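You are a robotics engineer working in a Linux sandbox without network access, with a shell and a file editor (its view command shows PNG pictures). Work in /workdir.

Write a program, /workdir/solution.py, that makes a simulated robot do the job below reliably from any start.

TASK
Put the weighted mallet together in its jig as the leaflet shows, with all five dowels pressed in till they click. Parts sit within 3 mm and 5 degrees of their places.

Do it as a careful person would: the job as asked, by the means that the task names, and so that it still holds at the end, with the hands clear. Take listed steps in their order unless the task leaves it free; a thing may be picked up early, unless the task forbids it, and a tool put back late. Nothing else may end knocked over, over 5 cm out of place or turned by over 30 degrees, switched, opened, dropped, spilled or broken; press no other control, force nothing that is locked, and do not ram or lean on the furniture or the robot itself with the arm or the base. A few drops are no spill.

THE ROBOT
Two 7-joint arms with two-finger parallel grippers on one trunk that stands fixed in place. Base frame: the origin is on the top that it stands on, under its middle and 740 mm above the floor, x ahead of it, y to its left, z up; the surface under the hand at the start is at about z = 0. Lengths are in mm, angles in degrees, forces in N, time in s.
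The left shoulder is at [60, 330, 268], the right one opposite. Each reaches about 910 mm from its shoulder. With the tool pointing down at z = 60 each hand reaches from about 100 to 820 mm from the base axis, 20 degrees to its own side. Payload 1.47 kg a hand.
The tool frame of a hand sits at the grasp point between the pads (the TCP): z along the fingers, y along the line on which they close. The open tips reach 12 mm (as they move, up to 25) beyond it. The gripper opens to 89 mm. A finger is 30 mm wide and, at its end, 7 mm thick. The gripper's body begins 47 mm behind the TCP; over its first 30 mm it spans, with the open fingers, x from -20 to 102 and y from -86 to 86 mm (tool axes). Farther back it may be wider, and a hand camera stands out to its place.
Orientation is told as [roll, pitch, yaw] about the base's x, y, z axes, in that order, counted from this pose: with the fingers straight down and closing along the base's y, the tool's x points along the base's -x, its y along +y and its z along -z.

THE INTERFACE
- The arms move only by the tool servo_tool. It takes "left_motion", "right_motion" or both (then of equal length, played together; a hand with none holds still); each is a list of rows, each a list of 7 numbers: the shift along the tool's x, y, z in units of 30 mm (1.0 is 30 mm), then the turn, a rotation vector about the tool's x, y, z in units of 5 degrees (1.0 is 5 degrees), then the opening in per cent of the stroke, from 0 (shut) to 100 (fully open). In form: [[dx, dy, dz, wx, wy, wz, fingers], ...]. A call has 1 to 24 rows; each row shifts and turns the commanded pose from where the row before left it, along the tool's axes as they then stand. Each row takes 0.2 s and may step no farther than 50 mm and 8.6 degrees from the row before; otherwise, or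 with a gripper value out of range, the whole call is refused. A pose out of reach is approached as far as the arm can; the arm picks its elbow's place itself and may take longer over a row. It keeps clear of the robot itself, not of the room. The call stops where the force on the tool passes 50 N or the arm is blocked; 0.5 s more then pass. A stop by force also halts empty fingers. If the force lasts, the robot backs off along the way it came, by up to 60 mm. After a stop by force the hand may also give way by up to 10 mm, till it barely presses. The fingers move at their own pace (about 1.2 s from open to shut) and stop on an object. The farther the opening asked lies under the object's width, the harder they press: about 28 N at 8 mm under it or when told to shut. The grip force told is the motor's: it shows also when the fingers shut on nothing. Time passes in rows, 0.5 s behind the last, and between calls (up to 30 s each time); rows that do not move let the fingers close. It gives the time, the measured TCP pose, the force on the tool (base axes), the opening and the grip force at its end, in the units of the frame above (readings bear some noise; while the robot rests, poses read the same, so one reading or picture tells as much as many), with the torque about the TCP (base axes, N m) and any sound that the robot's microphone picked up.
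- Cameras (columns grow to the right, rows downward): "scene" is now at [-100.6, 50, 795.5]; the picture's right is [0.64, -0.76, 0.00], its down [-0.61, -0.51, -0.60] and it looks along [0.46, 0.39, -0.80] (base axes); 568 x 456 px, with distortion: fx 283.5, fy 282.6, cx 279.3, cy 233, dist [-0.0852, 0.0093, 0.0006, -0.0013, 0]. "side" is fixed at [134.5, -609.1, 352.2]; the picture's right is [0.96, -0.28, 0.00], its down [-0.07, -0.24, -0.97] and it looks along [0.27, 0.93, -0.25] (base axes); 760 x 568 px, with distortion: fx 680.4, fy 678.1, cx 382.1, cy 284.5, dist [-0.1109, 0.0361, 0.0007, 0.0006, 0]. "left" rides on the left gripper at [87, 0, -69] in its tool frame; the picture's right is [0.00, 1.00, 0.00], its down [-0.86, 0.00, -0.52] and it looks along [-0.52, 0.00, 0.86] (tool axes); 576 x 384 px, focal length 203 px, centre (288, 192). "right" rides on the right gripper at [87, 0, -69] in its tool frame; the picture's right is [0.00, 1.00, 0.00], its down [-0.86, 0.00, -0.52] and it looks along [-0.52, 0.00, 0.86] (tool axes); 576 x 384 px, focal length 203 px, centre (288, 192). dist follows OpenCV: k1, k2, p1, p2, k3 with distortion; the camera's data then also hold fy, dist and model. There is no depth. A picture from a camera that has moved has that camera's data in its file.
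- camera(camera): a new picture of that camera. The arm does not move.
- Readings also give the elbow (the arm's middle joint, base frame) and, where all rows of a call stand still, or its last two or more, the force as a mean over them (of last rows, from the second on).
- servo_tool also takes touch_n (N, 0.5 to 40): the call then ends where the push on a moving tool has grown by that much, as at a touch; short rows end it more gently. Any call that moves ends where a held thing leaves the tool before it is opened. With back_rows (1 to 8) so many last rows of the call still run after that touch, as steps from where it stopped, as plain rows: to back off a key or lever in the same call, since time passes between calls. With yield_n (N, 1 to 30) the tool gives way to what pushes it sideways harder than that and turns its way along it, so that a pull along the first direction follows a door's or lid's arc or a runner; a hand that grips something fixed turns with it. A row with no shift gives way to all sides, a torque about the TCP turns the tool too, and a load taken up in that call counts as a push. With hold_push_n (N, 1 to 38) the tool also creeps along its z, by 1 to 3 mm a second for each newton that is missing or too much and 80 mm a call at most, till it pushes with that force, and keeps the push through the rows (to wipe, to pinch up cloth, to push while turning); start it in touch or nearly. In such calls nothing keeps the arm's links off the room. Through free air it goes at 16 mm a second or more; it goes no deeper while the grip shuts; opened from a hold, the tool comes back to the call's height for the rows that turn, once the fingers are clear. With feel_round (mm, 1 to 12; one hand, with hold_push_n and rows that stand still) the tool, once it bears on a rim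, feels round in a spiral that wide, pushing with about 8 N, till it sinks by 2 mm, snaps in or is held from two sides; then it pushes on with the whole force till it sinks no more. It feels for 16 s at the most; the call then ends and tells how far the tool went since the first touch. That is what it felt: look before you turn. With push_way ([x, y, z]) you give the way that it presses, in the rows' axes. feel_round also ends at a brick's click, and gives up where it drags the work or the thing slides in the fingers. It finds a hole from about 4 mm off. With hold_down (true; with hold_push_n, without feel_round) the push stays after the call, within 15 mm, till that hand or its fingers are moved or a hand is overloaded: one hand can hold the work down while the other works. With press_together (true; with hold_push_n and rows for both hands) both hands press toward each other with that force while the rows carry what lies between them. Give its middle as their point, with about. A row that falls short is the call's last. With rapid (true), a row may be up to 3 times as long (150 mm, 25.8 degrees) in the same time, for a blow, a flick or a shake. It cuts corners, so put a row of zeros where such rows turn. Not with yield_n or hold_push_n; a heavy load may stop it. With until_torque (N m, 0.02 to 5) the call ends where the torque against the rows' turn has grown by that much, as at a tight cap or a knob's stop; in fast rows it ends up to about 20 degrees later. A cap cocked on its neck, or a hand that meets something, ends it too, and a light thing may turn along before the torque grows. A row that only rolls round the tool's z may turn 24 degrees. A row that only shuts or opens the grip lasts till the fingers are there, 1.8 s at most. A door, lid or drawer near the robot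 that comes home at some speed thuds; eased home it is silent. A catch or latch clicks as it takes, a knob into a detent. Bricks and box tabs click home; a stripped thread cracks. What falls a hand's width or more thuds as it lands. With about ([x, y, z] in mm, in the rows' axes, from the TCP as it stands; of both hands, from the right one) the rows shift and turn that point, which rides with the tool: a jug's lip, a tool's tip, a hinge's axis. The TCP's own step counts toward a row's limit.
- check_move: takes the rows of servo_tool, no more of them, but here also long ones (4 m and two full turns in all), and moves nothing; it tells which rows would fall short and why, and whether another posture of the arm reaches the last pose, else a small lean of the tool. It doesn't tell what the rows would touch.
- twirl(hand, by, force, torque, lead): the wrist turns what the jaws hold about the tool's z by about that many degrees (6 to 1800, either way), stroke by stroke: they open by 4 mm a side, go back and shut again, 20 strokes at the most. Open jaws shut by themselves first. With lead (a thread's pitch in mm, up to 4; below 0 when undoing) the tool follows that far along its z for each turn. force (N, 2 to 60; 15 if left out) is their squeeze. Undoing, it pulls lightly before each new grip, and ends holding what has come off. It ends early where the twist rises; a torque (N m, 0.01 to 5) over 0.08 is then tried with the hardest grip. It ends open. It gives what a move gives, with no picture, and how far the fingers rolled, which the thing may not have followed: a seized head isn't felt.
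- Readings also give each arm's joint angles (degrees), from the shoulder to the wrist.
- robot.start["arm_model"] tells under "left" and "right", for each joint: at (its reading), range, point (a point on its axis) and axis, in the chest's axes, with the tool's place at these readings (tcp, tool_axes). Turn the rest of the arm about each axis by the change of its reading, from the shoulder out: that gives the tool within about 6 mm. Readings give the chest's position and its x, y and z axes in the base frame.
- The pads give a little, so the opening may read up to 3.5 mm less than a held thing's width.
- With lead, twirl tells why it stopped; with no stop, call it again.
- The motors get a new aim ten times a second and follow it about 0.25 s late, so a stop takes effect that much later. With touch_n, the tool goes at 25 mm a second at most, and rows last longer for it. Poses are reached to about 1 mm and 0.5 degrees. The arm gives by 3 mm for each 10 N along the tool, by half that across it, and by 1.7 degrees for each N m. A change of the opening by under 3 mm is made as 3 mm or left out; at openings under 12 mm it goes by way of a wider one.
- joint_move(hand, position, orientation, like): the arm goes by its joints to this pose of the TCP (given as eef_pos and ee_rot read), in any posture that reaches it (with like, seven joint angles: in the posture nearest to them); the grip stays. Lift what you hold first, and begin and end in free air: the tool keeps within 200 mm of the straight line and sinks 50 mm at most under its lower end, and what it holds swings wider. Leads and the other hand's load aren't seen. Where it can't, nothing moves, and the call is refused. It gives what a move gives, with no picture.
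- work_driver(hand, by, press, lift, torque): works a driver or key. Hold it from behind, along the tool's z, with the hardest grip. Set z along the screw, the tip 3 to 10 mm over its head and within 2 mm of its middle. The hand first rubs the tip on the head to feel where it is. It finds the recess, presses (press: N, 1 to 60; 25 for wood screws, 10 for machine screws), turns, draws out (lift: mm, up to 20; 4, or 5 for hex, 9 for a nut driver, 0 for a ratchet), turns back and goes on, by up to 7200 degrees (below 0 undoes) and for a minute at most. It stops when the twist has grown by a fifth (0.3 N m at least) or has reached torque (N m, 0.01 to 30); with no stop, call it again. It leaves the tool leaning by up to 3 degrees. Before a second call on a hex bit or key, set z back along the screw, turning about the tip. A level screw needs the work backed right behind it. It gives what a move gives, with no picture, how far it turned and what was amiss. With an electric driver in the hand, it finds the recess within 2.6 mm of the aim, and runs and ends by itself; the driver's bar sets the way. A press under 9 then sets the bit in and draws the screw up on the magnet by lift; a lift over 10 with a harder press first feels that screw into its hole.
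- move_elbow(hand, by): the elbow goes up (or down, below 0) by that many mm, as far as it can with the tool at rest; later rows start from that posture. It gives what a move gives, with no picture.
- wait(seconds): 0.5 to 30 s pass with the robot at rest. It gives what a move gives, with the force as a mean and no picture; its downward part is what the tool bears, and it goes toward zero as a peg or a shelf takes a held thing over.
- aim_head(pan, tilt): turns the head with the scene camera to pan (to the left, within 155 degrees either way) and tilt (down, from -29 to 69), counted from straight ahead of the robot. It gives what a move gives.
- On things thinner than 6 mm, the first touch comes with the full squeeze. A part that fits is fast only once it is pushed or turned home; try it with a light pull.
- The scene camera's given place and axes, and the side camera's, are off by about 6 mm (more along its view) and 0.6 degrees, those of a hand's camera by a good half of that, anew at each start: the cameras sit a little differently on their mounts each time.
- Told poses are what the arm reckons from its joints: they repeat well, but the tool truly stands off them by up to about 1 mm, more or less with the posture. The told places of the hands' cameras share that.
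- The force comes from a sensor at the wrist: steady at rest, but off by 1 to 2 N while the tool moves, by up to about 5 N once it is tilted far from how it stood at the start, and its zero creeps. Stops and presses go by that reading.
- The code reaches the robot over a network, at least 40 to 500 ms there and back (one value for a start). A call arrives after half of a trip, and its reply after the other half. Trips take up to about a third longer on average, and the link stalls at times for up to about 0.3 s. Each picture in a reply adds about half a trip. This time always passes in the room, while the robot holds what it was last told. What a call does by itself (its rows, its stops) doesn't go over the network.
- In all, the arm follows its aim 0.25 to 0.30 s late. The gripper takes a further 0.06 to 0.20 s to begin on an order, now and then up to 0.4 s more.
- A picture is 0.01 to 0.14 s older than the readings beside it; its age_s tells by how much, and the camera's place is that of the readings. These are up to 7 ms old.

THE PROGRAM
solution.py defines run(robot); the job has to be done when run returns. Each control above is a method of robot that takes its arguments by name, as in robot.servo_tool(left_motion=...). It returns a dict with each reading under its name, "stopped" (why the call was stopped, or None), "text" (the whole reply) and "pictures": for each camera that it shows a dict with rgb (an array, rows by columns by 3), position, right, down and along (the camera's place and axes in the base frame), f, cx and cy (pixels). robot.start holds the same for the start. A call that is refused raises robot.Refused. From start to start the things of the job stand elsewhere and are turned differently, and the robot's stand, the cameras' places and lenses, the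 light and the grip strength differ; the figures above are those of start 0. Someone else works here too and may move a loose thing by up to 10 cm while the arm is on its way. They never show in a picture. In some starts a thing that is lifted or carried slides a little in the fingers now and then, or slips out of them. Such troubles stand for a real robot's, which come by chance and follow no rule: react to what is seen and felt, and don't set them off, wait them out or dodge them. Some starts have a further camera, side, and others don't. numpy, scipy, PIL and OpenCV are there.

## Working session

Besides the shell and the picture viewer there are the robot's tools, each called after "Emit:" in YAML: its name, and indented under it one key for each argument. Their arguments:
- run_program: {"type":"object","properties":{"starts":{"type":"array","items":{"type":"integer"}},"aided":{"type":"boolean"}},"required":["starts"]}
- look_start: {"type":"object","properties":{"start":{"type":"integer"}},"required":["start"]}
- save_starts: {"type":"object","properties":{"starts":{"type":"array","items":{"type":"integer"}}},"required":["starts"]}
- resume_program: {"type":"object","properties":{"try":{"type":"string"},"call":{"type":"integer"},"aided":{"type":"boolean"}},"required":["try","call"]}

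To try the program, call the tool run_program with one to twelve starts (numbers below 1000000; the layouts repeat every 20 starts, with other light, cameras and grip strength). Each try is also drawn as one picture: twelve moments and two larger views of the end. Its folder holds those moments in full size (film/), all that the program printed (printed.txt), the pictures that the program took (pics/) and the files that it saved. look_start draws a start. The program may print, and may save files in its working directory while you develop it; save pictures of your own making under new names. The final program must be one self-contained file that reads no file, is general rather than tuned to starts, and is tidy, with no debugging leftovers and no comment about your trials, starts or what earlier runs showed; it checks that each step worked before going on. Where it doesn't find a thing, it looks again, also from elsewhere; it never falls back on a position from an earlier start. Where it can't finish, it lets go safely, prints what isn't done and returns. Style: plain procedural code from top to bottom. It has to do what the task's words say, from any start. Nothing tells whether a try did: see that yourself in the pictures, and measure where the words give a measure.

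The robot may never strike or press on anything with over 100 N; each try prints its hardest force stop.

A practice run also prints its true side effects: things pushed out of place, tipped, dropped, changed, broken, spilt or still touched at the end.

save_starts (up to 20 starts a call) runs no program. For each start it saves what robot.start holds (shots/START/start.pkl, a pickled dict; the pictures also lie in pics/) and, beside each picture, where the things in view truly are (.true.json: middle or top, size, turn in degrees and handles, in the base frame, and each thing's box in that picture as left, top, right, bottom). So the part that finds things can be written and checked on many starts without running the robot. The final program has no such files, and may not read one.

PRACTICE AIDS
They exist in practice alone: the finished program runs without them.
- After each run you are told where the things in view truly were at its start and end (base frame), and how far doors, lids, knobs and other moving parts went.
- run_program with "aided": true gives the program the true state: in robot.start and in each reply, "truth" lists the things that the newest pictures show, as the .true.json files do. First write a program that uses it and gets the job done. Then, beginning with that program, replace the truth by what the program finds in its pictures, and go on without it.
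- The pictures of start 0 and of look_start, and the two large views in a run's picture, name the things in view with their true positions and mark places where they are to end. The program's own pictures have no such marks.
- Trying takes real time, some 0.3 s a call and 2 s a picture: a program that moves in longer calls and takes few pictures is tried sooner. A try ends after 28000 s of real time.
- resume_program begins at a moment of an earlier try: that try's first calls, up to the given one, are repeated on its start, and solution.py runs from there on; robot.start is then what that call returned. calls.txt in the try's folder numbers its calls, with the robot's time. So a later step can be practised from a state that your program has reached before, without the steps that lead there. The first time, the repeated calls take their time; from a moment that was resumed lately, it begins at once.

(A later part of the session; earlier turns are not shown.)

```bash
cd /workdir && cat mk.sh && ./mk.sh final && cp solution.py bak/final_j.py && wc solution.py && grep -n "open(\|pickle\|imwrite\|\.save(\|truth" solution.py; python -m pyflakes solution.py 2>&1 | head; sed -n 1,200p solution.py
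```

```text
#!/bin/sh
# mk.sh [extra files]: dev build;  mk.sh final: clean build
cd /workdir
if [ "$1" = final ]; then cat src/p1.py src/p2.py src/p3.py src/p4.py > solution.py; else cat src/p1.py src/p2.py src/p3.py src/p4.py src/tail.py "$@" > solution.py; fi
python -m py_compile solution.py && wc -l solution.py
1755 solution.py
 1755 10633 84954 solution.py
python3.13: No module named pyflakes
"""Puts the weighted mallet together in its jig.

The left hand assembles; the right hand only fetches what the left cannot reach. Parts are
found and measured by fitting their edges in the pictures of the hand cameras.
Poses are 4x4 matrices in the base frame, lengths are in mm and angles in degrees.
"""
import itertools
import math

import cv2
import numpy as np
from scipy import fft, ndimage
from scipy.sparse.csgraph import dijkstra
from scipy.spatial import ConvexHull
from scipy.spatial.transform import Rotation

# ---------------------------------------------------------------- The kit and the room

DOWEL_HOLES = [(-19.5, 41), (-19.5, -41), (0, 0), (19.5, 41), (19.5, -41)]
RACK_HOLES = [(-72, 22), (-36, -22), (0, 22), (36, -22), (72, 22)]
CHEEK = dict(boxes=[(-29, 29, -65, 65, 0, 18)], holes=[(x, y, 5.2) for x, y in DOWEL_HOLES], period=180)

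# A thing's frame lies in its underside and is turned as the thing sits in the jig.
# boxes: x0, x1, y0, y1, z0, z1; holes: x, y, radius, in the top of the first box;
# pocket: half its width and length, and its floor; period: the turn that leaves the thing the same;
# turns: how a fixture may stand; hold: the x at which it is best held; eased: how much its edges are taken off;
# hue: log(red / green) and log(green / blue) against the table's, and their spreads;
# vivid: how much more a find counts if it has this telling hue.
KINDS = {
    'jig': dict(boxes=[(-225, 48, -85, 85, 0, 16), (-210, -185, -17.5, 17.5, 16, 26),
                       (-210, -185, 17.5, 40, 16, 32), (-210, -185, -40, -17.5, 16, 32)],
                holes=[(x, y, 3.7) for x in (-213, 39) for y in (-75, 75)], pocket=(30, 66, 8),
                turns=(-15, 15), hue=(0.14, 0.29, 0.08, 0.1)),
    'rack': dict(boxes=[(-88, 88, -36, 36, 0, 20)], holes=[(x, y, 5.5) for x, y in RACK_HOLES],
                 turns=(-15, 15), hue=(0.18, 0.29, 0.08, 0.1)),
    'marked cheek': dict(CHEEK, hue=(0.25, 0.18, 0.1, 0.08)),
    'red cheek': dict(CHEEK, hue=(0.66, 0.2, 0.18, 0.12)),
    'handle': dict(boxes=[(-35.5, 35.5, -16, 16, 0, 22), (-224, -35.5, -16, 16, 0, 22)], holes=[(0, 0, 5.5)],
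                   bevels=[0, 5], period=360, hold=-88, hue=(0.11, 0.27, 0.08, 0.1)),
    'block': dict(boxes=[(-29, 29, -24, 24, 0, 22)], holes=[(-19.5, 0, 5.5), (0, 0, 10.5), (19.5, 0, 5.5)],
                  eased=0.3, period=180, hue=(0.11, 0.28, 0.08, 0.1)),
    'weight': dict(boxes=[(-10, 10, -10, 10, 0, 21)], radius=10, chamfer=1.5, holes=[(0, 0, 8.7)],
                   hue=(0.25, 1.0, 0.13, 0.29), vivid=1.4),
    'dowel': dict(boxes=[(-5, 5, -5, 5, 0, 54)], radius=5, chamfer=1.5, hue=(0.24, 0.36, 0.09, 0.11)),
    'leaflet': dict(boxes=[(-6, 150, -222, 222, 0, 336)]),
    'wall': dict(boxes=[(-1500, 1500, 0, 300, -100, 1500)]),
    'column': dict(boxes=[(-52, 52, -52, 52, 0, 200), (-64, 64, -64, 64, 0, 16)], radius=52),
    'trunk': dict(boxes=[(-45, 45, -45, 45, 0, 900)], radius=45),
    'link': dict(radius=95),
}
LEAFLET_LEAN = 36
FIXTURES = ['jig', 'rack']
LOOSE_PARTS = ['marked cheek', 'red cheek', 'handle', 'block', 'block', 'weight', 'weight']

# The leaflet's steps: the part, its x and y in the jig, and the heights of its underside
# when seated, where it first meets the work, and where the fingers let it go.
STEPS = ([('marked cheek', 0, 0, 8, 16, 12)]
         + [('dowel', x, y, 12, 26, 17) for x, y in DOWEL_HOLES]
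         + [('handle', 0, 0, 26, 66, 26)]
         + [('block', 0, y, 26, 66, 26) for y in (41, -41)]
         + [('weight', 0, y, 26, 48, 40) for y in (41, -41)]
         + [('red cheek', 0, 0, 48, 66, 48)])

SHOULDERS = {'left': np.array([60.0, 330.0, 268.0]), 'right': np.array([60.0, -330.0, 268.0])}
OTHER = {'left': 'right', 'right': 'left'}
STROKE = 88.7
CARRY_HEIGHT = 82
CLUTTER_HEIGHT = 45
TRAVEL_ROOM = (25, 12, 45)
SURE = 0.3
CERTAIN = 0.45
PLAIN = 0.6

robot_state = {}
things = []
chance = np.random.default_rng(0)


class Trouble(Exception):
    """Something did not go as it should; the step can be tried again."""


class Refusal(Trouble):
    """A move cannot be made; nothing has gone wrong by it."""


# ---------------------------------------------------------------- Geometry

def shift(x=0.0, y=0.0, z=0.0):
    pose = np.eye(4)
    pose[:3, 3] = x, y, z
    return pose


def turn(x=0.0, y=0.0, z=0.0):
    """The pose that turns by this rotation vector."""
    pose = np.eye(4)
    pose[:3, :3] = cv2.Rodrigues(np.radians([x, y, z]))[0]
    return pose


def inverse(pose):
    back = np.eye(4)
    back[:3, :3] = pose[:3, :3].T
    back[:3, 3] = -pose[:3, 3] @ pose[:3, :3]
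    return back


def carried(pose, points):
    return np.asarray(points, float) @ pose[:3, :3].T + pose[:3, 3]


def unit(vectors):
    return vectors / (np.linalg.norm(vectors, axis=-1, keepdims=True) + 1e-12)


def angle_between(a, b):
    return math.degrees(math.acos(np.clip(unit(np.asarray(a, float)) @ unit(np.asarray(b, float)), -1, 1)))


def turn_between(a, b):
    """The rotation vector from pose a to pose b, in the axes of a."""
    return Rotation.from_matrix(a[:3, :3].T @ b[:3, :3]).as_rotvec(degrees=True)


def tilt_of(pose):
    return angle_between(pose[:3, 2], (0, 0, 1))


def heading_of(vector):
    return math.degrees(math.atan2(vector[1], vector[0]))


FINGERS_DOWN = turn(y=180)


def pointing_down(heading):
    """The fingers straight down, with the camera on the side of this heading."""
    return turn(z=heading + 180) @ FINGERS_DOWN


def box_corners(box):
    return np.array(list(itertools.product(box[0:2], box[2:4], box[4:6])), float)


def box_skin(box, spacing):
    """Points all over the faces of a box."""
    ticks = [np.linspace(a, b, max(2, math.ceil((b - a) / spacing) + 1)) for a, b in zip(box[0::2], box[1::2])]
    points = np.array(list(itertools.product(*ticks)))
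    return points[(np.isclose(points, box[0::2]) | np.isclose(points, box[1::2])).any(1)]


def is_round(thing):
    return 'radius' in KINDS[thing['kind']]


def body_corners(kind):
    """The corners of each convex body of a kind."""
    spec = KINDS[kind]
    if 'radius' in spec:
        radius, chamfer, height = spec['radius'], spec['chamfer'], spec['boxes'][0][5]
        rings = [(radius - chamfer, 0), (radius, chamfer), (radius, height - chamfer), (radius - chamfer, height)]
        angles = np.radians(np.arange(0, 360, 18))
        return [np.array([(r * math.cos(a), r * math.sin(a), z) for r, z in rings for a in angles])]
    bodies = []
    for box, bevel in itertools.zip_longest(spec['boxes'], spec.get('bevels', []), fillvalue=0):
        narrow = np.add(box, (0, 0, bevel, -bevel, 0, 0))
        low = np.add(box, (0, 0, 0, 0, bevel, -bevel))
        bodies.append(np.unique(np.vstack([box_corners(narrow), box_corners(low)]), axis=0))
    return bodies


def edge_samples(a, b, normal_a, normal_b):
    count = max(1, round(np.linalg.norm(b - a) / 5))
    return [np.r_[a + (b - a) * (i + 0.5) / count, unit(b - a), normal_a, normal_b] for i in range(count)]


def model_edges(kind):
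    """Rows of points on a kind's edges: place, direction, and the normals of the two faces."""
    spec, rows = KINDS[kind], []
    for corners in body_corners(kind):
        hull = ConvexHull(corners)
        normals = hull.equations[:, :3]
        for i, neighbours in enumerate(hull.neighbors):
            for j in neighbours:
                if j > i and normals[i] @ normals[j] < 0.999:
                    ends = corners[np.intersect1d(hull.simplices[i], hull.simplices[j])]
                    rows += edge_samples(*ends - spec.get('eased', 0) * (normals[i] + normals[j]), normals[i], normals[j])
    top, up, down = spec['boxes'][0][5], (0, 0, 1), (0, 0, -1)
    for x, y, radius in spec.get('holes', []):
        for a in np.linspace(0, 2 * np.pi, 12 if radius < 8 else 20, endpoint=False):
            c, s = math.cos(a), math.sin(a)
            rows.append(np.r_[x + radius * c, y + radius * s, top, -s, c, 0, up, down])
    if 'pocket' in spec:
        x, y, _ = spec['pocket']
        rim = np.array([(x, y, top), (-x, y, top), (-x, -y, top), (x, -y, top)], float)
        for a, b in zip(rim, np.roll(rim, 1, axis=0)):
            rows += edge_samples(a, b, up, down)
    return np.array(rows)
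```

Emit:
run_program:
  starts: [3000,3001,3002,3003,3004,3005,3006,3007,3008,3009]

```text
start 3000: the program ran to its end; ended at 937 s after 557 calls; force stops 0; side effects: none; picture: runs/042_start3000/film.png
truly, at the start (base frame, mm): marked cheek middle [168.0, 526.0, 9.0], turned 22.0 degrees; mallet handle middle [319.0, 396.0, 11.0], turned -91.0 degrees; red cheek middle [543.0, 465.0, 9.0], turned -174.0 degrees; core block middle [228.0, 48.0, 11.0], turned -129.0 degrees; brass weight middle [167.0, 139.0, 11.0], turned -4.0 degrees; core block middle [334.0, -29.0, 11.0], turned 80.0 degrees; brass weight middle [517.0, 70.0, 11.0], turned 36.0 degrees; dowel middle [308.0, 112.0, 31.0], turned -90.0 degrees; dowel middle [344.0, 68.0, 31.0], turned -90.0 degrees; dowel middle [380.0, 112.0, 31.0], turned -90.0 degrees; dowel middle [416.0, 68.0, 31.0], turned -90.0 degrees; dowel middle [452.0, 112.0, 31.0], turned -90.0 degrees; vice screw middle [376.0, -151.0, 18.0], turned -89.0 degrees; leaflet middle [669.0, 187.0, 133.0], turned -92.0 degrees; vice screw middle [376.0, -221.0, 18.0], turned -91.0 degrees; vice screw middle [376.0, -286.0, 18.0], turned -88.0 degrees
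truly, at the end (base frame, mm): marked cheek middle [465.0, 251.0, 17.0], turned 90.0 degrees; mallet handle middle [370.0, 250.0, 37.0], turned -90.0 degrees; red cheek middle [464.0, 251.0, 57.0], turned -90.0 degrees; core block middle [465.0, 292.0, 37.0], turned -90.0 degrees; brass weight middle [464.0, 292.0, 37.0], turned -6.0 degrees; core block middle [465.0, 210.0, 37.0], turned 90.0 degrees; brass weight middle [465.0, 210.0, 37.0], turned 32.0 degrees; dowel middle [445.0, 292.0, 39.0], turned -86.0 degrees; dowel middle [446.0, 210.0, 38.0], turned 172.0 degrees; dowel middle [465.0, 251.0, 38.0], turned -88.0 degrees; dowel middle [484.0, 292.0, 40.0], turned -10.0 degrees; dowel middle [485.0, 210.0, 38.0], turned -84.0 degrees; leaflet middle [669.0, 187.0, 133.0], turned -92.0 degrees; vice screw middle [376.0, -286.0, 18.0], turned -88.0 degrees; vice screw middle [376.0, -221.0, 18.0], turned -91.0 degrees; padauk socket knob middle [365.0, -632.0, 17.0], turned -68.0 degrees
Trying again, as the dowel slipped out of the fingers.
Trying again, as the dowel slipped out of the fingers.
The mallet is put together.

start 3001: the program ran to its end; ended at 679 s after 472 calls; force stops 0; side effects: none; picture: runs/042_start3001/film.png
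truly, at the start (base frame, mm): marked cheek middle [256.0, 422.0, 9.0], turned -132.0 degrees; mallet handle middle [348.0, 282.0, 11.0], turned -91.0 degrees; red cheek middle [411.0, 411.0, 9.0], turned -54.0 degrees; core block middle [209.0, -153.0, 11.0], turned -171.0 degrees; brass weight middle [369.0, -91.0, 11.0], turned 90.0 degrees; core block middle [233.0, 0.0, 11.0], turned 3.0 degrees; brass weight middle [366.0, -155.0, 11.0], turned 89.0 degrees; dowel middle [308.0, 12.0, 31.0], turned -90.0 degrees; dowel middle [344.0, -32.0, 31.0], turned -90.0 degrees; dowel middle [380.0, 12.0, 31.0], turned -90.0 degrees; dowel middle [416.0, -32.0, 31.0], turned -90.0 degrees; dowel middle [452.0, 12.0, 31.0], turned -90.0 degrees; vice screw middle [376.0, -251.0, 18.0], turned -89.0 degrees; leaflet middle [669.0, 73.0, 133.0], turned -87.0 degrees; vice screw middle [376.0, -321.0, 18.0], turned -91.0 degrees
truly, at the end (base frame, mm): marked cheek middle [464.0, 149.0, 17.0], turned -90.0 degrees; mallet handle middle [370.0, 149.0, 37.0], turned -90.0 degrees; red cheek middle [465.0, 149.0, 57.0], turned 90.0 degrees; core block middle [465.0, 190.0, 37.0], turned -90.0 degrees; brass weight middle [464.0, 108.0, 37.0], turned 91.0 degrees; core block middle [465.0, 108.0, 37.0], turned 90.0 degrees; brass weight middle [465.0, 190.0, 37.0], turned 87.0 degrees; dowel middle [445.0, 190.0, 39.0], turned -90.0 degrees; dowel middle [445.0, 108.0, 39.0], turned -90.0 degrees; dowel middle [465.0, 149.0, 38.0], turned -83.0 degrees; dowel middle [484.0, 190.0, 38.0], turned -81.0 degrees; dowel middle [484.0, 108.0, 38.0], turned -85.0 degrees; leaflet middle [669.0, 73.0, 133.0], turned -87.0 degrees; vice screw middle [376.0, -386.0, 18.0],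 turned -88.0 degrees; vice screw middle [376.0, -321.0, 18.0], turned -91.0 degrees; vice screw middle [376.0, -251.0, 18.0], turned -89.0 degrees
The mallet is put together.

start 3002: the program ran to its end; ended at 689 s after 438 calls; force stops 0; side effects: none; picture: runs/042_start3002/film.png
truly, at the start (base frame, mm): marked cheek middle [122.0, 613.0, 9.0], turned -130.0 degrees; mallet handle middle [261.0, 489.0, 11.0], turned -85.0 degrees; red cheek middle [396.0, 596.0, 9.0], turned 153.0 degrees; core block middle [264.0, 105.0, 11.0], turned -23.0 degrees; brass weight middle [223.0, 196.0, 11.0], turned 105.0 degrees; core block middle [458.0, 67.0, 11.0], turned 140.0 degrees; brass weight middle [501.0, 252.0, 11.0], turned 93.0 degrees; dowel middle [308.0, 212.0, 31.0], turned -90.0 degrees; dowel middle [344.0, 168.0, 31.0], turned -90.0 degrees; dowel middle [380.0, 212.0, 31.0], turned -90.0 degrees; dowel middle [416.0, 168.0, 31.0], turned -90.0 degrees; dowel middle [452.0, 212.0, 31.0], turned -90.0 degrees; vice screw middle [376.0, -51.0, 18.0], turned -89.0 degrees; leaflet middle [663.0, 420.0, 133.0], turned -94.0 degrees; vice screw middle [376.0, -121.0, 18.0], turned -91.0 degrees; vice screw middle [376.0, -186.0, 18.0], turned -88.0 degrees
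truly, at the end (base frame, mm): marked cheek middle [465.0, 350.0, 17.0], turned -90.0 degrees; mallet handle middle [371.0, 350.0, 37.0], turned -90.0 degrees; red cheek middle [465.0, 350.0, 57.0], turned -90.0 degrees; core block middle [465.0, 391.0, 37.0], turned 90.0 degrees; brass weight middle [466.0, 391.0, 37.0], turned 97.0 degrees; core block middle [465.0, 308.0, 37.0], turned -90.0 degrees; brass weight middle [464.0, 308.0, 37.0], turned -173.0 degrees; dowel middle [445.0, 391.0, 39.0], turned -87.0 degrees; dowel middle [445.0, 309.0, 39.0], turned -87.0 degrees; dowel middle [465.0, 350.0, 38.0], turned -84.0 degrees; dowel middle [484.0, 391.0, 38.0], turned -86.0 degrees; dowel middle [484.0, 309.0, 39.0], turned -90.0 degrees; leaflet middle [663.0, 420.0, 133.0], turned -94.0 degrees; padauk socket knob middle [365.0, -532.0, 17.0], turned -68.0 degrees; vice screw middle [376.0, -186.0, 18.0], turned -88.0 degrees; walnut socket knob middle [365.0, -668.0, 17.0], turned -79.0 degrees
The mallet is put together.

start 3003: the program ran to its end; ended at 923 s after 545 calls; force stops 0; side effects: none; picture: runs/042_start3003/film.png
truly, at the start (base frame, mm): marked cheek middle [136.0, 576.0, 9.0], turned 6.0 degrees; mallet handle middle [374.0, 549.0, 11.0], turned -93.0 degrees; red cheek middle [321.0, 681.0, 9.0], turned -101.0 degrees; core block middle [278.0, 67.0, 11.0], turned -166.0 degrees; brass weight middle [169.0, 205.0, 11.0], turned 49.0 degrees; core block middle [464.0, 273.0, 11.0], turned 68.0 degrees; brass weight middle [443.0, 99.0, 11.0], turned -22.0 degrees; dowel middle [258.0, 262.0, 31.0], turned -90.0 degrees; dowel middle [294.0, 218.0, 31.0], turned -90.0 degrees; dowel middle [330.0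, 262.0, 31.0], turned -90.0 degrees; dowel middle [366.0, 218.0, 31.0], turned -90.0 degrees; dowel middle [402.0, 262.0, 31.0], turned -90.0 degrees; leaflet middle [620.0, 422.0, 133.0], turned -90.0 degrees; vice screw middle [326.0, -1.0, 18.0], turned -89.0 degrees; vice screw middle [326.0, -71.0, 18.0], turned -91.0 degrees; vice screw middle [326.0, -136.0, 18.0], turned -88.0 degrees
truly, at the end (base frame, mm): marked cheek middle [415.0, 401.0, 17.0], turned 90.0 degrees; mallet handle middle [321.0, 401.0, 37.0], turned -90.0 degrees; red cheek middle [416.0, 401.0, 57.0], turned -90.0 degrees; core block middle [415.0, 442.0, 37.0], turned -90.0 degrees; brass weight middle [415.0, 443.0, 37.0], turned 168.0 degrees; core block middle [416.0, 360.0, 37.0], turned -89.0 degrees; brass weight middle [416.0, 359.0, 37.0], turned -21.0 degrees; dowel middle [396.0, 442.0, 39.0], turned -87.0 degrees; dowel middle [396.0, 360.0, 39.0], turned -89.0 degrees; dowel middle [415.0, 401.0, 39.0], turned -90.0 degrees; dowel middle [435.0, 442.0, 38.0], turned -89.0 degrees; dowel middle [435.0, 360.0, 39.0], turned -89.0 degrees; leaflet middle [620.0, 422.0, 133.0], turned -90.0 degrees; padauk socket knob middle [315.0, -482.0, 17.0], turned -68.0 degrees; walnut socket knob middle [315.0, -618.0, 17.0], turned -79.0 degrees; leaflet middle [624.0, -310.0, 133.0], turned -90.0 degrees
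Trying again, as the block slipped out of the fingers.
Trying again, as the weight slipped out of the fingers.
The mallet is put together.

start 3004: the program ran to its end; ended at 829 s after 483 calls; force stops 0; side effects: none; picture: runs/042_start3004/film.png
truly, at the start (base frame, mm): marked cheek middle [287.0, 393.0, 9.0], turned -144.0 degrees; mallet handle middle [347.0, 280.0, 11.0], turned -86.0 degrees; red cheek middle [443.0, 397.0, 9.0], turned -131.0 degrees; core block middle [246.0, -87.0, 11.0], turned 91.0 degrees; brass weight middle [80.0, -61.0, 11.0], turned 179.0 degrees; core block middle [520.0, -142.0, 11.0], turned -114.0 degrees; brass weight middle [165.0, -65.0, 11.0], turned 107.0 degrees; dowel middle [308.0, 12.0, 31.0], turned -90.0 degrees; dowel middle [344.0, -32.0, 31.0], turned -90.0 degrees; dowel middle [380.0, 12.0, 31.0], turned -90.0 degrees; dowel middle [416.0, -32.0, 31.0], turned -90.0 degrees; dowel middle [452.0, 12.0, 31.0], turned -90.0 degrees; leaflet middle [656.0, 132.0, 133.0], turned -92.0 degrees; vice screw middle [376.0, -251.0, 18.0], turned -89.0 degrees; vice screw middle [376.0, -321.0, 18.0], turned -91.0 degrees; vice screw middle [376.0, -386.0, 18.0], turned -88.0 degrees
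truly, at the end (base frame, mm): marked cheek middle [465.0, 149.0, 17.0], turned -90.0 degrees; mallet handle middle [371.0, 149.0, 37.0], turned -90.0 degrees; red cheek middle [465.0, 149.0, 57.0], turned -91.0 degrees; core block middle [465.0, 190.0, 37.0], turned -90.0 degrees; brass weight middle [464.0, 190.0, 37.0], turned 177.0 degrees; core block middle [465.0, 109.0, 37.0], turned -90.0 degrees; brass weight middle [466.0, 109.0, 37.0], turned 98.0 degrees; dowel middle [445.0, 190.0, 39.0], turned -88.0 degrees; dowel middle [446.0, 108.0, 38.0], turned -85.0 degrees; dowel middle [465.0, 149.0, 38.0], turned -83.0 degrees; dowel middle [484.0, 190.0, 39.0], turned -81.0 degrees; dowel middle [484.0, 108.0, 38.0], turned -87.0 degrees; leaflet middle [656.0, 132.0, 133.0], turned -92.0 degrees; vice screw middle [376.0, -386.0, 18.0], turned -88.0 degrees; vice screw middle [376.0, -321.0, 18.0], turned -91.0 degrees; vice screw middle [376.0, -251.0, 18.0], turned -89.0 degrees
The mallet is put together.

start 3005: the program ran to its end; ended at 1096 s after 526 calls; force stops 0; side effects: none; picture: runs/042_start3005/film.png
truly, at the start (base frame, mm): marked cheek middle [213.0, 362.0, 9.0], turned -54.0 degrees; mallet handle middle [329.0, 242.0, 11.0], turned -93.0 degrees; red cheek middle [449.0, 376.0, 9.0], turned -90.0 degrees; core block middle [97.0, -188.0, 11.0], turned 160.0 degrees; brass weight middle [461.0, -37.0, 11.0], turned 1.0 degrees; core block middle [538.0, -185.0, 11.0], turned -159.0 degrees; brass weight middle [437.0, -109.0, 11.0], turned -121.0 degrees; dowel middle [258.0, -38.0, 31.0], turned -90.0 degrees; dowel middle [294.0, -82.0, 31.0], turned -90.0 degrees; dowel middle [330.0, -38.0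, 31.0], turned -90.0 degrees; dowel middle [366.0, -82.0, 31.0], turned -90.0 degrees; dowel middle [402.0, -38.0, 31.0], turned -90.0 degrees; vice screw middle [326.0, -301.0, 18.0], turned -89.0 degrees; leaflet middle [601.0, 84.0, 133.0], turned -93.0 degrees; vice screw middle [326.0, -371.0, 18.0], turned -91.0 degrees; vice screw middle [326.0, -436.0, 18.0], turned -88.0 degrees
truly, at the end (base frame, mm): marked cheek middle [415.0, 100.0, 17.0], turned 90.0 degrees; mallet handle middle [320.0, 99.0, 37.0], turned -90.0 degrees; red cheek middle [415.0, 99.0, 57.0], turned 90.0 degrees; core block middle [414.0, 140.0, 37.0], turned 91.0 degrees; brass weight middle [414.0, 58.0, 37.0], turned -43.0 degrees; core block middle [414.0, 59.0, 37.0], turned -91.0 degrees; brass weight middle [414.0, 140.0, 37.0], turned -99.0 degrees; dowel middle [395.0, 140.0, 39.0], turned -79.0 degrees; dowel middle [395.0, 59.0, 38.0], turned -82.0 degrees; dowel middle [415.0, 100.0, 39.0], turned -82.0 degrees; dowel middle [434.0, 141.0, 39.0], turned -85.0 degrees; dowel middle [434.0, 58.0, 39.0], turned -90.0 degrees; leaflet middle [601.0, 84.0, 133.0], turned -93.0 degrees; vice screw middle [326.0, -436.0, 18.0], turned -88.0 degrees; vice screw middle [326.0, -371.0, 18.0], turned -91.0 degrees; vice screw middle [326.0, -301.0, 18.0], turned -89.0 degrees
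Trying again, as the fingers did not get down to the marked cheek.
The mallet is put together.

start 3006: the program ran to its end; ended at 730 s after 457 calls; force stops 0; side effects: none; picture: runs/042_start3006/film.png
truly, at the start (base frame, mm): marked cheek middle [193.0, 530.0, 9.0], turned 15.0 degrees; mallet handle middle [183.0, 254.0, 11.0], turned 0.0 degrees; red cheek middle [369.0, 561.0, 9.0], turned 12.0 degrees; core block middle [324.0, 72.0, 11.0], turned 101.0 degrees; brass weight middle [247.0, 67.0, 11.0], turned -114.0 degrees; core block middle [438.0, 51.0, 11.0], turned -131.0 degrees; brass weight middle [238.0, 247.0, 11.0], turned 61.0 degrees; dowel middle [308.0, 212.0, 31.0], turned -90.0 degrees; dowel middle [344.0, 168.0, 31.0], turned -90.0 degrees; dowel middle [380.0, 212.0, 31.0], turned -90.0 degrees; dowel middle [416.0, 168.0, 31.0], turned -90.0 degrees; dowel middle [452.0, 212.0, 31.0], turned -90.0 degrees; vice screw middle [376.0, -51.0, 18.0], turned -89.0 degrees; vice screw middle [376.0, -121.0, 18.0], turned -91.0 degrees; vice screw middle [376.0, -186.0, 18.0], turned -88.0 degrees; leaflet middle [639.0, 284.0, 133.0], turned -93.0 degrees
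truly, at the end (base frame, mm): marked cheek middle [465.0, 351.0, 17.0], turned 90.0 degrees; mallet handle middle [371.0, 350.0, 37.0], turned -90.0 degrees; red cheek middle [465.0, 351.0, 57.0], turned 90.0 degrees; core block middle [464.0, 392.0, 37.0], turned -90.0 degrees; brass weight middle [465.0, 309.0, 37.0], turned -115.0 degrees; core block middle [465.0, 310.0, 37.0], turned -90.0 degrees; brass weight middle [464.0, 392.0, 37.0], turned 145.0 degrees; dowel middle [445.0, 392.0, 39.0], turned -90.0 degrees; dowel middle [445.0, 310.0, 39.0], turned -83.0 degrees; dowel middle [465.0, 351.0, 39.0], turned -86.0 degrees; dowel middle [484.0, 392.0, 39.0], turned -88.0 degrees; dowel middle [485.0, 310.0, 39.0], turned -83.0 degrees; leaflet middle [639.0, 284.0, 133.0], turned -93.0 degrees; padauk socket knob middle [365.0, -532.0, 17.0], turned -68.0 degrees; vice screw middle [376.0, -186.0, 18.0], turned -88.0 degrees; walnut socket knob middle [365.0, -668.0, 17.0], turned -79.0 degrees
The mallet is put together.

start 3007: the program ran to its end; ended at 802 s after 495 calls; force stops 0; side effects: none; picture: runs/042_start3007/film.png
truly, at the start (base frame, mm): marked cheek middle [137.0, 528.0, 9.0], turned -58.0 degrees; mallet handle middle [411.0, 512.0, 11.0], turned -98.0 degrees; red cheek middle [400.0, 635.0, 9.0], turned -125.0 degrees; core block middle [181.0, 236.0, 11.0], turned 92.0 degrees; brass weight middle [501.0, 210.0, 11.0], turned -10.0 degrees; core block middle [292.0, 100.0, 11.0], turned 126.0 degrees; brass weight middle [182.0, 36.0, 11.0], turned -40.0 degrees; dowel middle [308.0, 212.0, 31.0], turned -90.0 degrees; dowel middle [344.0, 168.0, 31.0], turned -90.0 degrees; dowel middle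 [380.0, 212.0, 31.0], turned -90.0 degrees; dowel middle [416.0, 168.0, 31.0], turned -90.0 degrees; dowel middle [452.0, 212.0, 31.0], turned -90.0 degrees; vice screw middle [376.0, -51.0, 18.0], turned -89.0 degrees; vice screw middle [376.0, -121.0, 18.0], turned -91.0 degrees; vice screw middle [376.0, -186.0, 18.0], turned -88.0 degrees; leaflet middle [672.0, 414.0, 133.0], turned -88.0 degrees
truly, at the end (base frame, mm): marked cheek middle [465.0, 351.0, 17.0], turned 90.0 degrees; mallet handle middle [370.0, 350.0, 37.0], turned -90.0 degrees; red cheek middle [464.0, 351.0, 57.0], turned -90.0 degrees; core block middle [465.0, 392.0, 37.0], turned -91.0 degrees; brass weight middle [465.0, 310.0, 37.0], turned -14.0 degrees; core block middle [464.0, 310.0, 37.0], turned -90.0 degrees; brass weight middle [465.0, 392.0, 37.0], turned -31.0 degrees; dowel middle [445.0, 392.0, 39.0], turned -91.0 degrees; dowel middle [445.0, 310.0, 39.0], turned -91.0 degrees; dowel middle [464.0, 351.0, 39.0], turned -90.0 degrees; dowel middle [484.0, 392.0, 39.0], turned -91.0 degrees; dowel middle [484.0, 310.0, 39.0], turned -90.0 degrees; leaflet middle [672.0, 414.0, 133.0], turned -88.0 degrees; padauk socket knob middle [365.0, -532.0, 17.0], turned -68.0 degrees; vice screw middle [376.0, -186.0, 18.0], turned -88.0 degrees; walnut socket knob middle [365.0, -668.0, 17.0], turned -79.0 degrees
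Trying again, as the marked cheek slipped out of the fingers.
The mallet is put together.

start 3008: the program ran to its end; ended at 783 s after 465 calls; force stops 0; side effects: none; picture: runs/042_start3008/film.png
truly, at the start (base frame, mm): marked cheek middle [162.0, 474.0, 9.0], turned 44.0 degrees; mallet handle middle [391.0, 413.0, 11.0], turned -94.0 degrees; red cheek middle [435.0, 518.0, 9.0], turned 26.0 degrees; core block middle [162.0, 73.0, 11.0], turned 90.0 degrees; brass weight middle [327.0, -30.0, 11.0], turned -71.0 degrees; core block middle [572.0, 50.0, 11.0], turned 132.0 degrees; brass weight middle [500.0, 106.0, 11.0], turned 62.0 degrees; dowel middle [308.0, 112.0, 31.0], turned -90.0 degrees; dowel middle [344.0, 68.0, 31.0], turned -90.0 degrees; dowel middle [380.0, 112.0, 31.0], turned -90.0 degrees; dowel middle [416.0, 68.0, 31.0], turned -90.0 degrees; dowel middle [452.0, 112.0, 31.0], turned -90.0 degrees; vice screw middle [376.0, -151.0, 18.0], turned -89.0 degrees; vice screw middle [376.0, -221.0, 18.0], turned -91.0 degrees; vice screw middle [376.0, -286.0, 18.0], turned -88.0 degrees; leaflet middle [655.0, 333.0, 133.0], turned -94.0 degrees
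truly, at the end (base frame, mm): marked cheek middle [465.0, 250.0, 17.0], turned 91.0 degrees; mallet handle middle [371.0, 250.0, 37.0], turned -90.0 degrees; red cheek middle [465.0, 250.0, 57.0], turned 90.0 degrees; core block middle [465.0, 291.0, 37.0], turned -89.0 degrees; brass weight middle [464.0, 291.0, 37.0], turned -75.0 degrees; core block middle [465.0, 209.0, 37.0], turned -89.0 degrees; brass weight middle [465.0, 209.0, 37.0], turned 52.0 degrees; dowel middle [445.0, 291.0, 39.0], turned -90.0 degrees; dowel middle [446.0, 209.0, 39.0], turned -83.0 degrees; dowel middle [465.0, 250.0, 38.0], turned -82.0 degrees; dowel middle [484.0, 291.0, 39.0], turned -88.0 degrees; dowel middle [484.0, 209.0, 39.0], turned -86.0 degrees; leaflet middle [655.0, 333.0, 133.0], turned -94.0 degrees; vice screw middle [376.0, -286.0, 18.0], turned -88.0 degrees; vice screw middle [376.0, -221.0, 18.0], turned -91.0 degrees; padauk socket knob middle [365.0, -632.0, 17.0], turned -68.0 degrees
The mallet is put together.

start 3009: the program ran to its end; ended at 912 s after 509 calls; force stops 0; side effects: none; picture: runs/042_start3009/film.png
truly, at the start (base frame, mm): marked cheek middle [231.0, 488.0, 9.0], turned 155.0 degrees; mallet handle middle [349.0, 384.0, 11.0], turned -87.0 degrees; red cheek middle [491.0, 524.0, 9.0], turned -80.0 degrees; core block middle [318.0, -8.0, 11.0], turned 126.0 degrees; brass weight middle [217.0, -10.0, 11.0], turned -167.0 degrees; core block middle [583.0, -18.0, 11.0], turned -45.0 degrees; brass weight middle [539.0, 61.0, 11.0], turned 36.0 degrees; dowel middle [308.0, 112.0, 31.0], turned -90.0 degrees; dowel middle [344.0, 68.0, 31.0], turned -90.0 degrees; dowel middle [380.0, 112.0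, 31.0], turned -90.0 degrees; dowel middle [416.0, 68.0, 31.0], turned -90.0 degrees; dowel middle [452.0, 112.0, 31.0], turned -90.0 degrees; leaflet middle [666.0, 341.0, 133.0], turned -94.0 degrees; vice screw middle [376.0, -151.0, 18.0], turned -89.0 degrees; vice screw middle [376.0, -221.0, 18.0], turned -91.0 degrees; vice screw middle [376.0, -286.0, 18.0], turned -88.0 degrees
truly, at the end (base frame, mm): marked cheek middle [466.0, 250.0, 17.0], turned -90.0 degrees; mallet handle middle [371.0, 249.0, 37.0], turned -90.0 degrees; red cheek middle [465.0, 250.0, 57.0], turned 90.0 degrees; core block middle [466.0, 291.0, 37.0], turned -90.0 degrees; brass weight middle [466.0, 291.0, 37.0], turned -173.0 degrees; core block middle [466.0, 209.0, 37.0], turned 90.0 degrees; brass weight middle [466.0, 208.0, 37.0], turned 30.0 degrees; dowel middle [446.0, 291.0, 39.0], turned -84.0 degrees; dowel middle [446.0, 209.0, 39.0], turned -89.0 degrees; dowel middle [466.0, 250.0, 39.0], turned -90.0 degrees; dowel middle [485.0, 291.0, 38.0], turned -100.0 degrees; dowel middle [485.0, 209.0, 38.0], turned -81.0 degrees; leaflet middle [666.0, 341.0, 133.0], turned -94.0 degrees; vice screw middle [376.0, -286.0, 18.0], turned -88.0 degrees; vice screw middle [376.0, -221.0, 18.0], turned -91.0 degrees; padauk socket knob middle [365.0, -632.0, 17.0], turned -68.0 degrees
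Trying again, as the marked cheek slipped out of the fingers.
Trying again, as the fingers did not close on the block.
The mallet is put together.
```

View /workdir/runs/042_start3000/film.png

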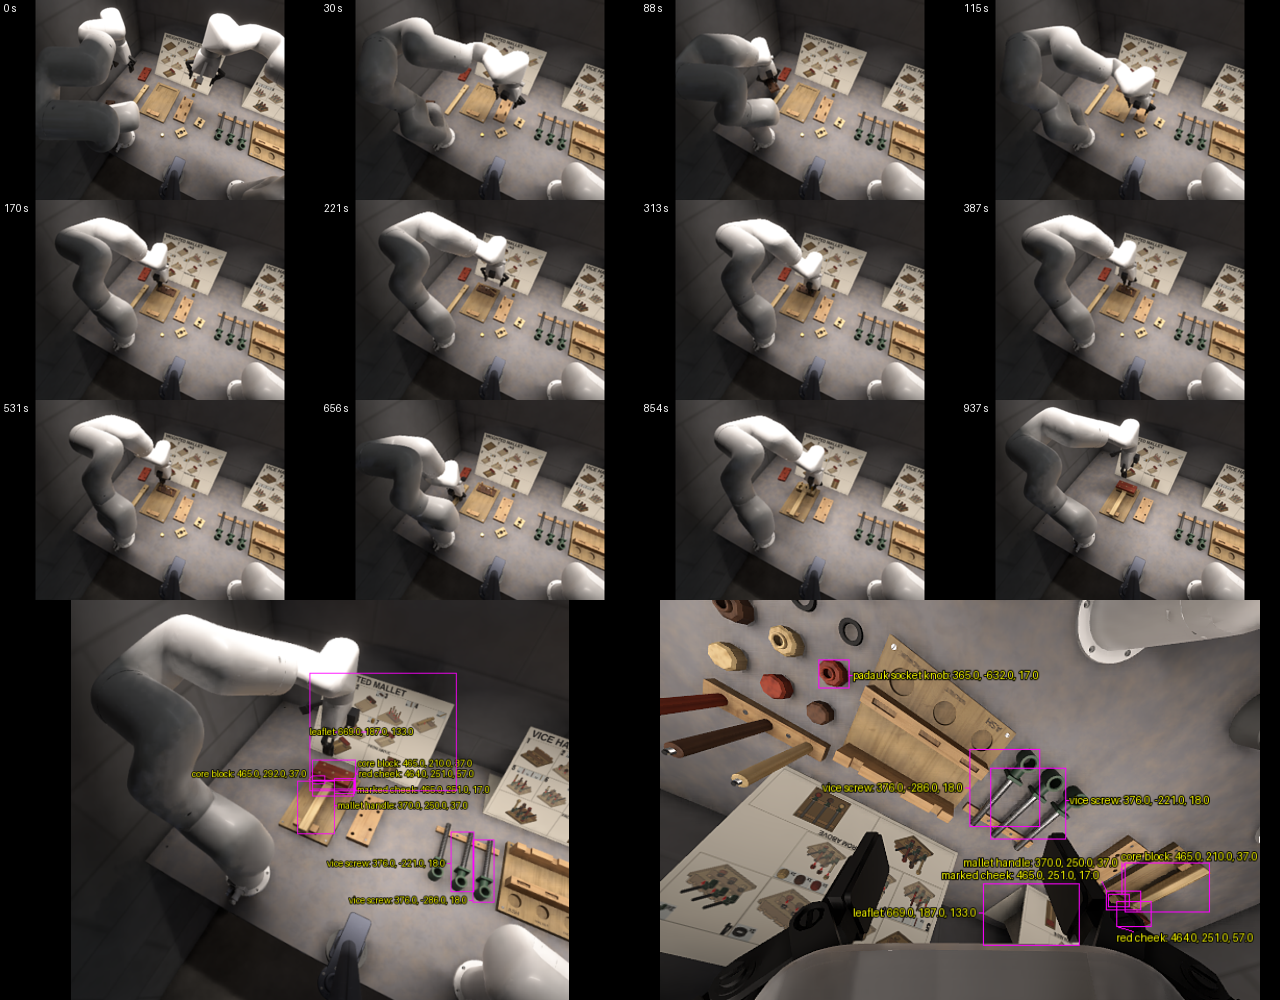

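```bash
cd /workdir && ls runs/042_start3000 && head -c 1500 runs/042_start3000/calls.txt && for d in runs/042_start30*; do echo $d $(grep -ci click $d/calls.txt); done; grep -n "click" solution.py
```

```text
calls.txt
film
film.png
pics
printed.txt
solution.py
1 4.6 s joint_move
2 7.2 s joint_move
3 9.8 s joint_move
4 11.5 s joint_move
5 13.2 s joint_move
6 14.4 s wait
7 14.7 s camera
8 17.7 s joint_move
9 18.9 s wait
10 19.2 s camera
11 22.1 s joint_move
12 23.4 s wait
13 23.6 s camera
14 30.3 s joint_move
15 33.2 s joint_move
16 34.5 s wait
17 34.7 s camera
18 37.1 s joint_move
19 38.3 s wait
20 38.6 s camera
21 40.3 s joint_move
22 41.6 s wait
23 41.8 s camera
24 45.4 s joint_move
25 47.8 s joint_move
26 49.1 s wait
27 49.3 s camera
28 51.0 s joint_move
29 52.5 s joint_move
30 53.7 s wait
31 54.0 s camera
32 74.0 s joint_move
33 75.3 s wait
34 75.5 s camera
35 77.4 s servo_tool
36 78.6 s servo_tool
37 81.8 s servo_tool
38 83.7 s servo_tool
39 85.4 s servo_tool
40 88.1 s joint_move
41 90.6 s joint_move
42 91.8 s wait
43 92.0 s camera
44 95.7 s servo_tool
45 96.9 s wait
46 97.2 s camera
47 98.8 s servo_tool
48 100.0 s wait
49 100.2 s camera
50 102.1 s servo_tool
51 104.0 s servo_tool
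52 105.4 s servo_tool
53 107.2 s servo_tool
54 108.3 s servo_tool
55 109.7 s servo_tool
56 110.7 s servo_tool
57 111.9 s wait
58 112.1 s camera
59 115.0 s joint_move
60 116.2 s wait
61 116.4 s camera
62 119.4 s servo_tool
63 120.5 s servo_tool
64 123.7 s servo_tool
65 125.2 s servo_tool
66 126.8 s servo_tool
67 128.7 s joint_move
68 129.9 s wait
69 130.1 s camera
70 133.5 s servo_tool
71 134.7 s wait
72 134.9 s camera
73 136.4 s servo_tool
74 137.6 s wait
75 137.9 s camera
76 139.4 s servo_tool
77 141.4 s servo_tool
78 151.9 s servo_tool
79 152.9 s seruns/042_start3000 0
runs/042_start3001 0
runs/042_start3002 0
runs/042_start3003 0
runs/042_start3004 0
runs/042_start3005 0
runs/042_start3006 0
runs/042_start3007 0
runs/042_start3008 0
runs/042_start3009 0
432:    robot_state['clicks'] += any(sound in str(reply.get('heard')) for sound in ('snap', 'click'))
599:    """Pushes straight down until a click, that height of the TCP or that force over the one at rest.
604:    line, clicks = tool_of(hand), robot_state['clicks']
607:        if now[2] <= lowest or push[2] > force or robot_state['clicks'] > clicks:
1497:    part.update(failed=[], refused=[], stuck=False, clicks=robot_state['clicks'])
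1658:    """Sees to it that the part sits all the way down, and that a dowel has clicked."""
1661:        clicked = robot_state['clicks'] > part['clicks']
1662:        felt = force > 0 and -3 < press(part, site, 12 if dowel and clicked else force) < 2
1665:        if down and (not dowel or force > 40 or robot_state['clicks'] > part['clicks']):
1701:    part.update(clicks=robot_state['clicks'], failed=[], refused=[], doubted=[])
1725:    robot_state.update({'robot': robot, 'reading': robot.start, 'clicks': 0, 'spots': [], 'calibrated': set()})
```

```bash
cd /workdir && sed -n 1625,1755p solution.py
```

```text
    at_rest, lowest = reading('left', 'contact_force'), shift(z=-height_over(part, site) - 6) @ target
    glide('left', lowest, 2, touch_n=3)
    push_down('left', lowest[2, 3], force, at_rest)
    height = tool_of('left')[2, 3] - fingertip(0) - carried(pose_at(site, 0), spot)[2]
    glide('left', shift(z=10) @ robot_state['aim']['left'], 5)
    rise('left')
    return height


def inspect(part, site, known_there):
    """Looks at a part that should be in its place, and measures how it sits there; gives the view."""
    set_gap('left', STROKE)
    over = raised(robot_state['aim']['left'], hand_points(STROKE), site['frame'][2, 3] + 85)
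    glide('left', over)
    part['lost'] = True
    view = register(look('left'), site['frame'][:3, 3])
    score, part['pose'] = seated(part['kind'], site, [view])
    if score < SURE and not known_there:
        raise Trouble(f"the {part['kind']} is not to be seen in its place")
    part['lost'] = False
    return view


def in_place(part, site):
    """Whether the part has entered its place, so that at most a push from above is wanting."""
    kind, pose = part['kind'], inverse(site['frame']) @ part['pose']
    period = KINDS[kind].get('period', 1)
    skew = (heading_of(pose[:3, 0]) + period / 2) % period - period / 2
    aside = np.linalg.norm((carried(pose, KINDS[kind]['middle']) - KINDS[kind]['middle'])[:2])
    return aside < 4 and abs(skew) < 4 and abs(pose[2, 2]) > 0.99 and height_over(part, site) < site['entry'] - 2


def make_fast(part, site):
    """Sees to it that the part sits all the way down, and that a dowel has clicked."""
    dowel = part['kind'] == 'dowel'
    for force in (28, 36, 42) if dowel else (0, 10, 18):
        clicked = robot_state['clicks'] > part['clicks']
        felt = force > 0 and -3 < press(part, site, 12 if dowel and clicked else force) < 2
        view = inspect(part, site, felt)
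        down = felt or height_over(part, site) < 1.8
        if down and (not dowel or force > 40 or robot_state['clicks'] > part['clicks']):
            part.update(pose=pose_at(site, 0), fixed=True)
            fit([flat(part, 0.8, 0.8)], [view], (3, 2, 1.5, 1.5))
            return
    part['stuck'] = True
    raise Trouble(f"the {part['kind']} does not sit in its place")


def free_hands():
    """Sets down whatever is held, and opens the hands up in the free air."""
    for hand in SHOULDERS:
        rise(hand)
        load = load_of(hand)
        if load:
            part, grip = load['thing'], load['grip']
            site = setting_for(hand, part, grip, load['width'], spare_sites(part, stances_of(part['kind'])),
                               surroundings(hand), side_of(joints_of(hand)), set())
            if site is None or load.get('awkward'):
                glide(hand, shift(z=-foot_of(part) - 3) @ robot_state['aim'][hand], 3, touch_n=4)
                let_go(hand)
            else:
                load['awkward'] = True
                put_down(hand, site)
            part['lost'] = True
        if gap_of(hand) < STROKE - 3:
            set_gap(hand, STROKE)


def do_step(steps):
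    """Takes a part to its place in one of these steps, which are all of a kind; gives the step that is done.

    It tries again whenever something goes wrong.
    """
    kind, sites = steps[0][0], [site_of(step) for step in steps]
    loose = [thing for thing in all_of(kind) if not thing.get('fixed')]
    part = min(loose, key=lambda thing: (bool(thing.get('lost')), middle_of(thing)[0]))
    part.update(clicks=robot_state['clicks'], failed=[], refused=[], doubted=[])
    for _ in range(16):
        try:
            free_hands()
            park('right')
            if part.get('lost'):
                seek(part, sites + (empty_rack_holes() if kind == 'dowel' else []))
            if part.get('stuck') or not any(in_place(part, site) for site in sites):
                plan, view = line_up_over(part, sites[0])
                if 'motion' in plan:
                    drag(part, plan, view)
                    continue
                pick_up(part, plan, view)
                put_down(plan['hand'], plan['site'])
            for step, site in zip(steps, sites):
                if in_place(part, site):
                    make_fast(part, site)
                    return step
        except Trouble as trouble:
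            print(f'Trying again, as {trouble}.')
    raise Trouble(f'the {kind} could not be put in its place')


def begin(robot):
    robot_state.update({'robot': robot, 'reading': robot.start, 'clicks': 0, 'spots': [], 'calibrated': set()})
    robot_state.update({name: {} for name in ('model', 'aim', 'opening', 'load', 'mount', 'grey', 'hand points')})
    things[:] = [dict(kind='trunk', pose=shift())]
    for hand, shoulder in SHOULDERS.items():
        model = {name: np.array(robot.start['arm_model'][hand][name], float)
                 for name in ('at', 'range', 'point', 'axis', 'tcp', 'tool_axes')}
        robot_state['model'][hand] = dict(model, axis=unit(model['axis']))
        robot_state['aim'][hand] = tool_of(hand)
        robot_state['opening'][hand] = 100.0
        robot_state['mount'][hand] = NOMINAL_MOUNT
        things.append(dict(kind='column', pose=shift(*shoulder[:2])))
    prepare_models()


def run(robot):
    begin(robot)
    to_do = list(STEPS)
    try:
        survey()
        while to_do:
            to_do.remove(do_step([step for step in to_do if step[0] == to_do[0][0]]))
        print('The mallet is put together.')
    except Trouble as trouble:
        print(f'Giving up, as {trouble}. Not in place:', ', '.join(step[0] for step in to_do))
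    for _ in range(3):
        try:
            free_hands()
            rise('left', 200)
            return
        except Trouble as trouble:
            print(f'The hands are not clear yet, as {trouble}.')
```

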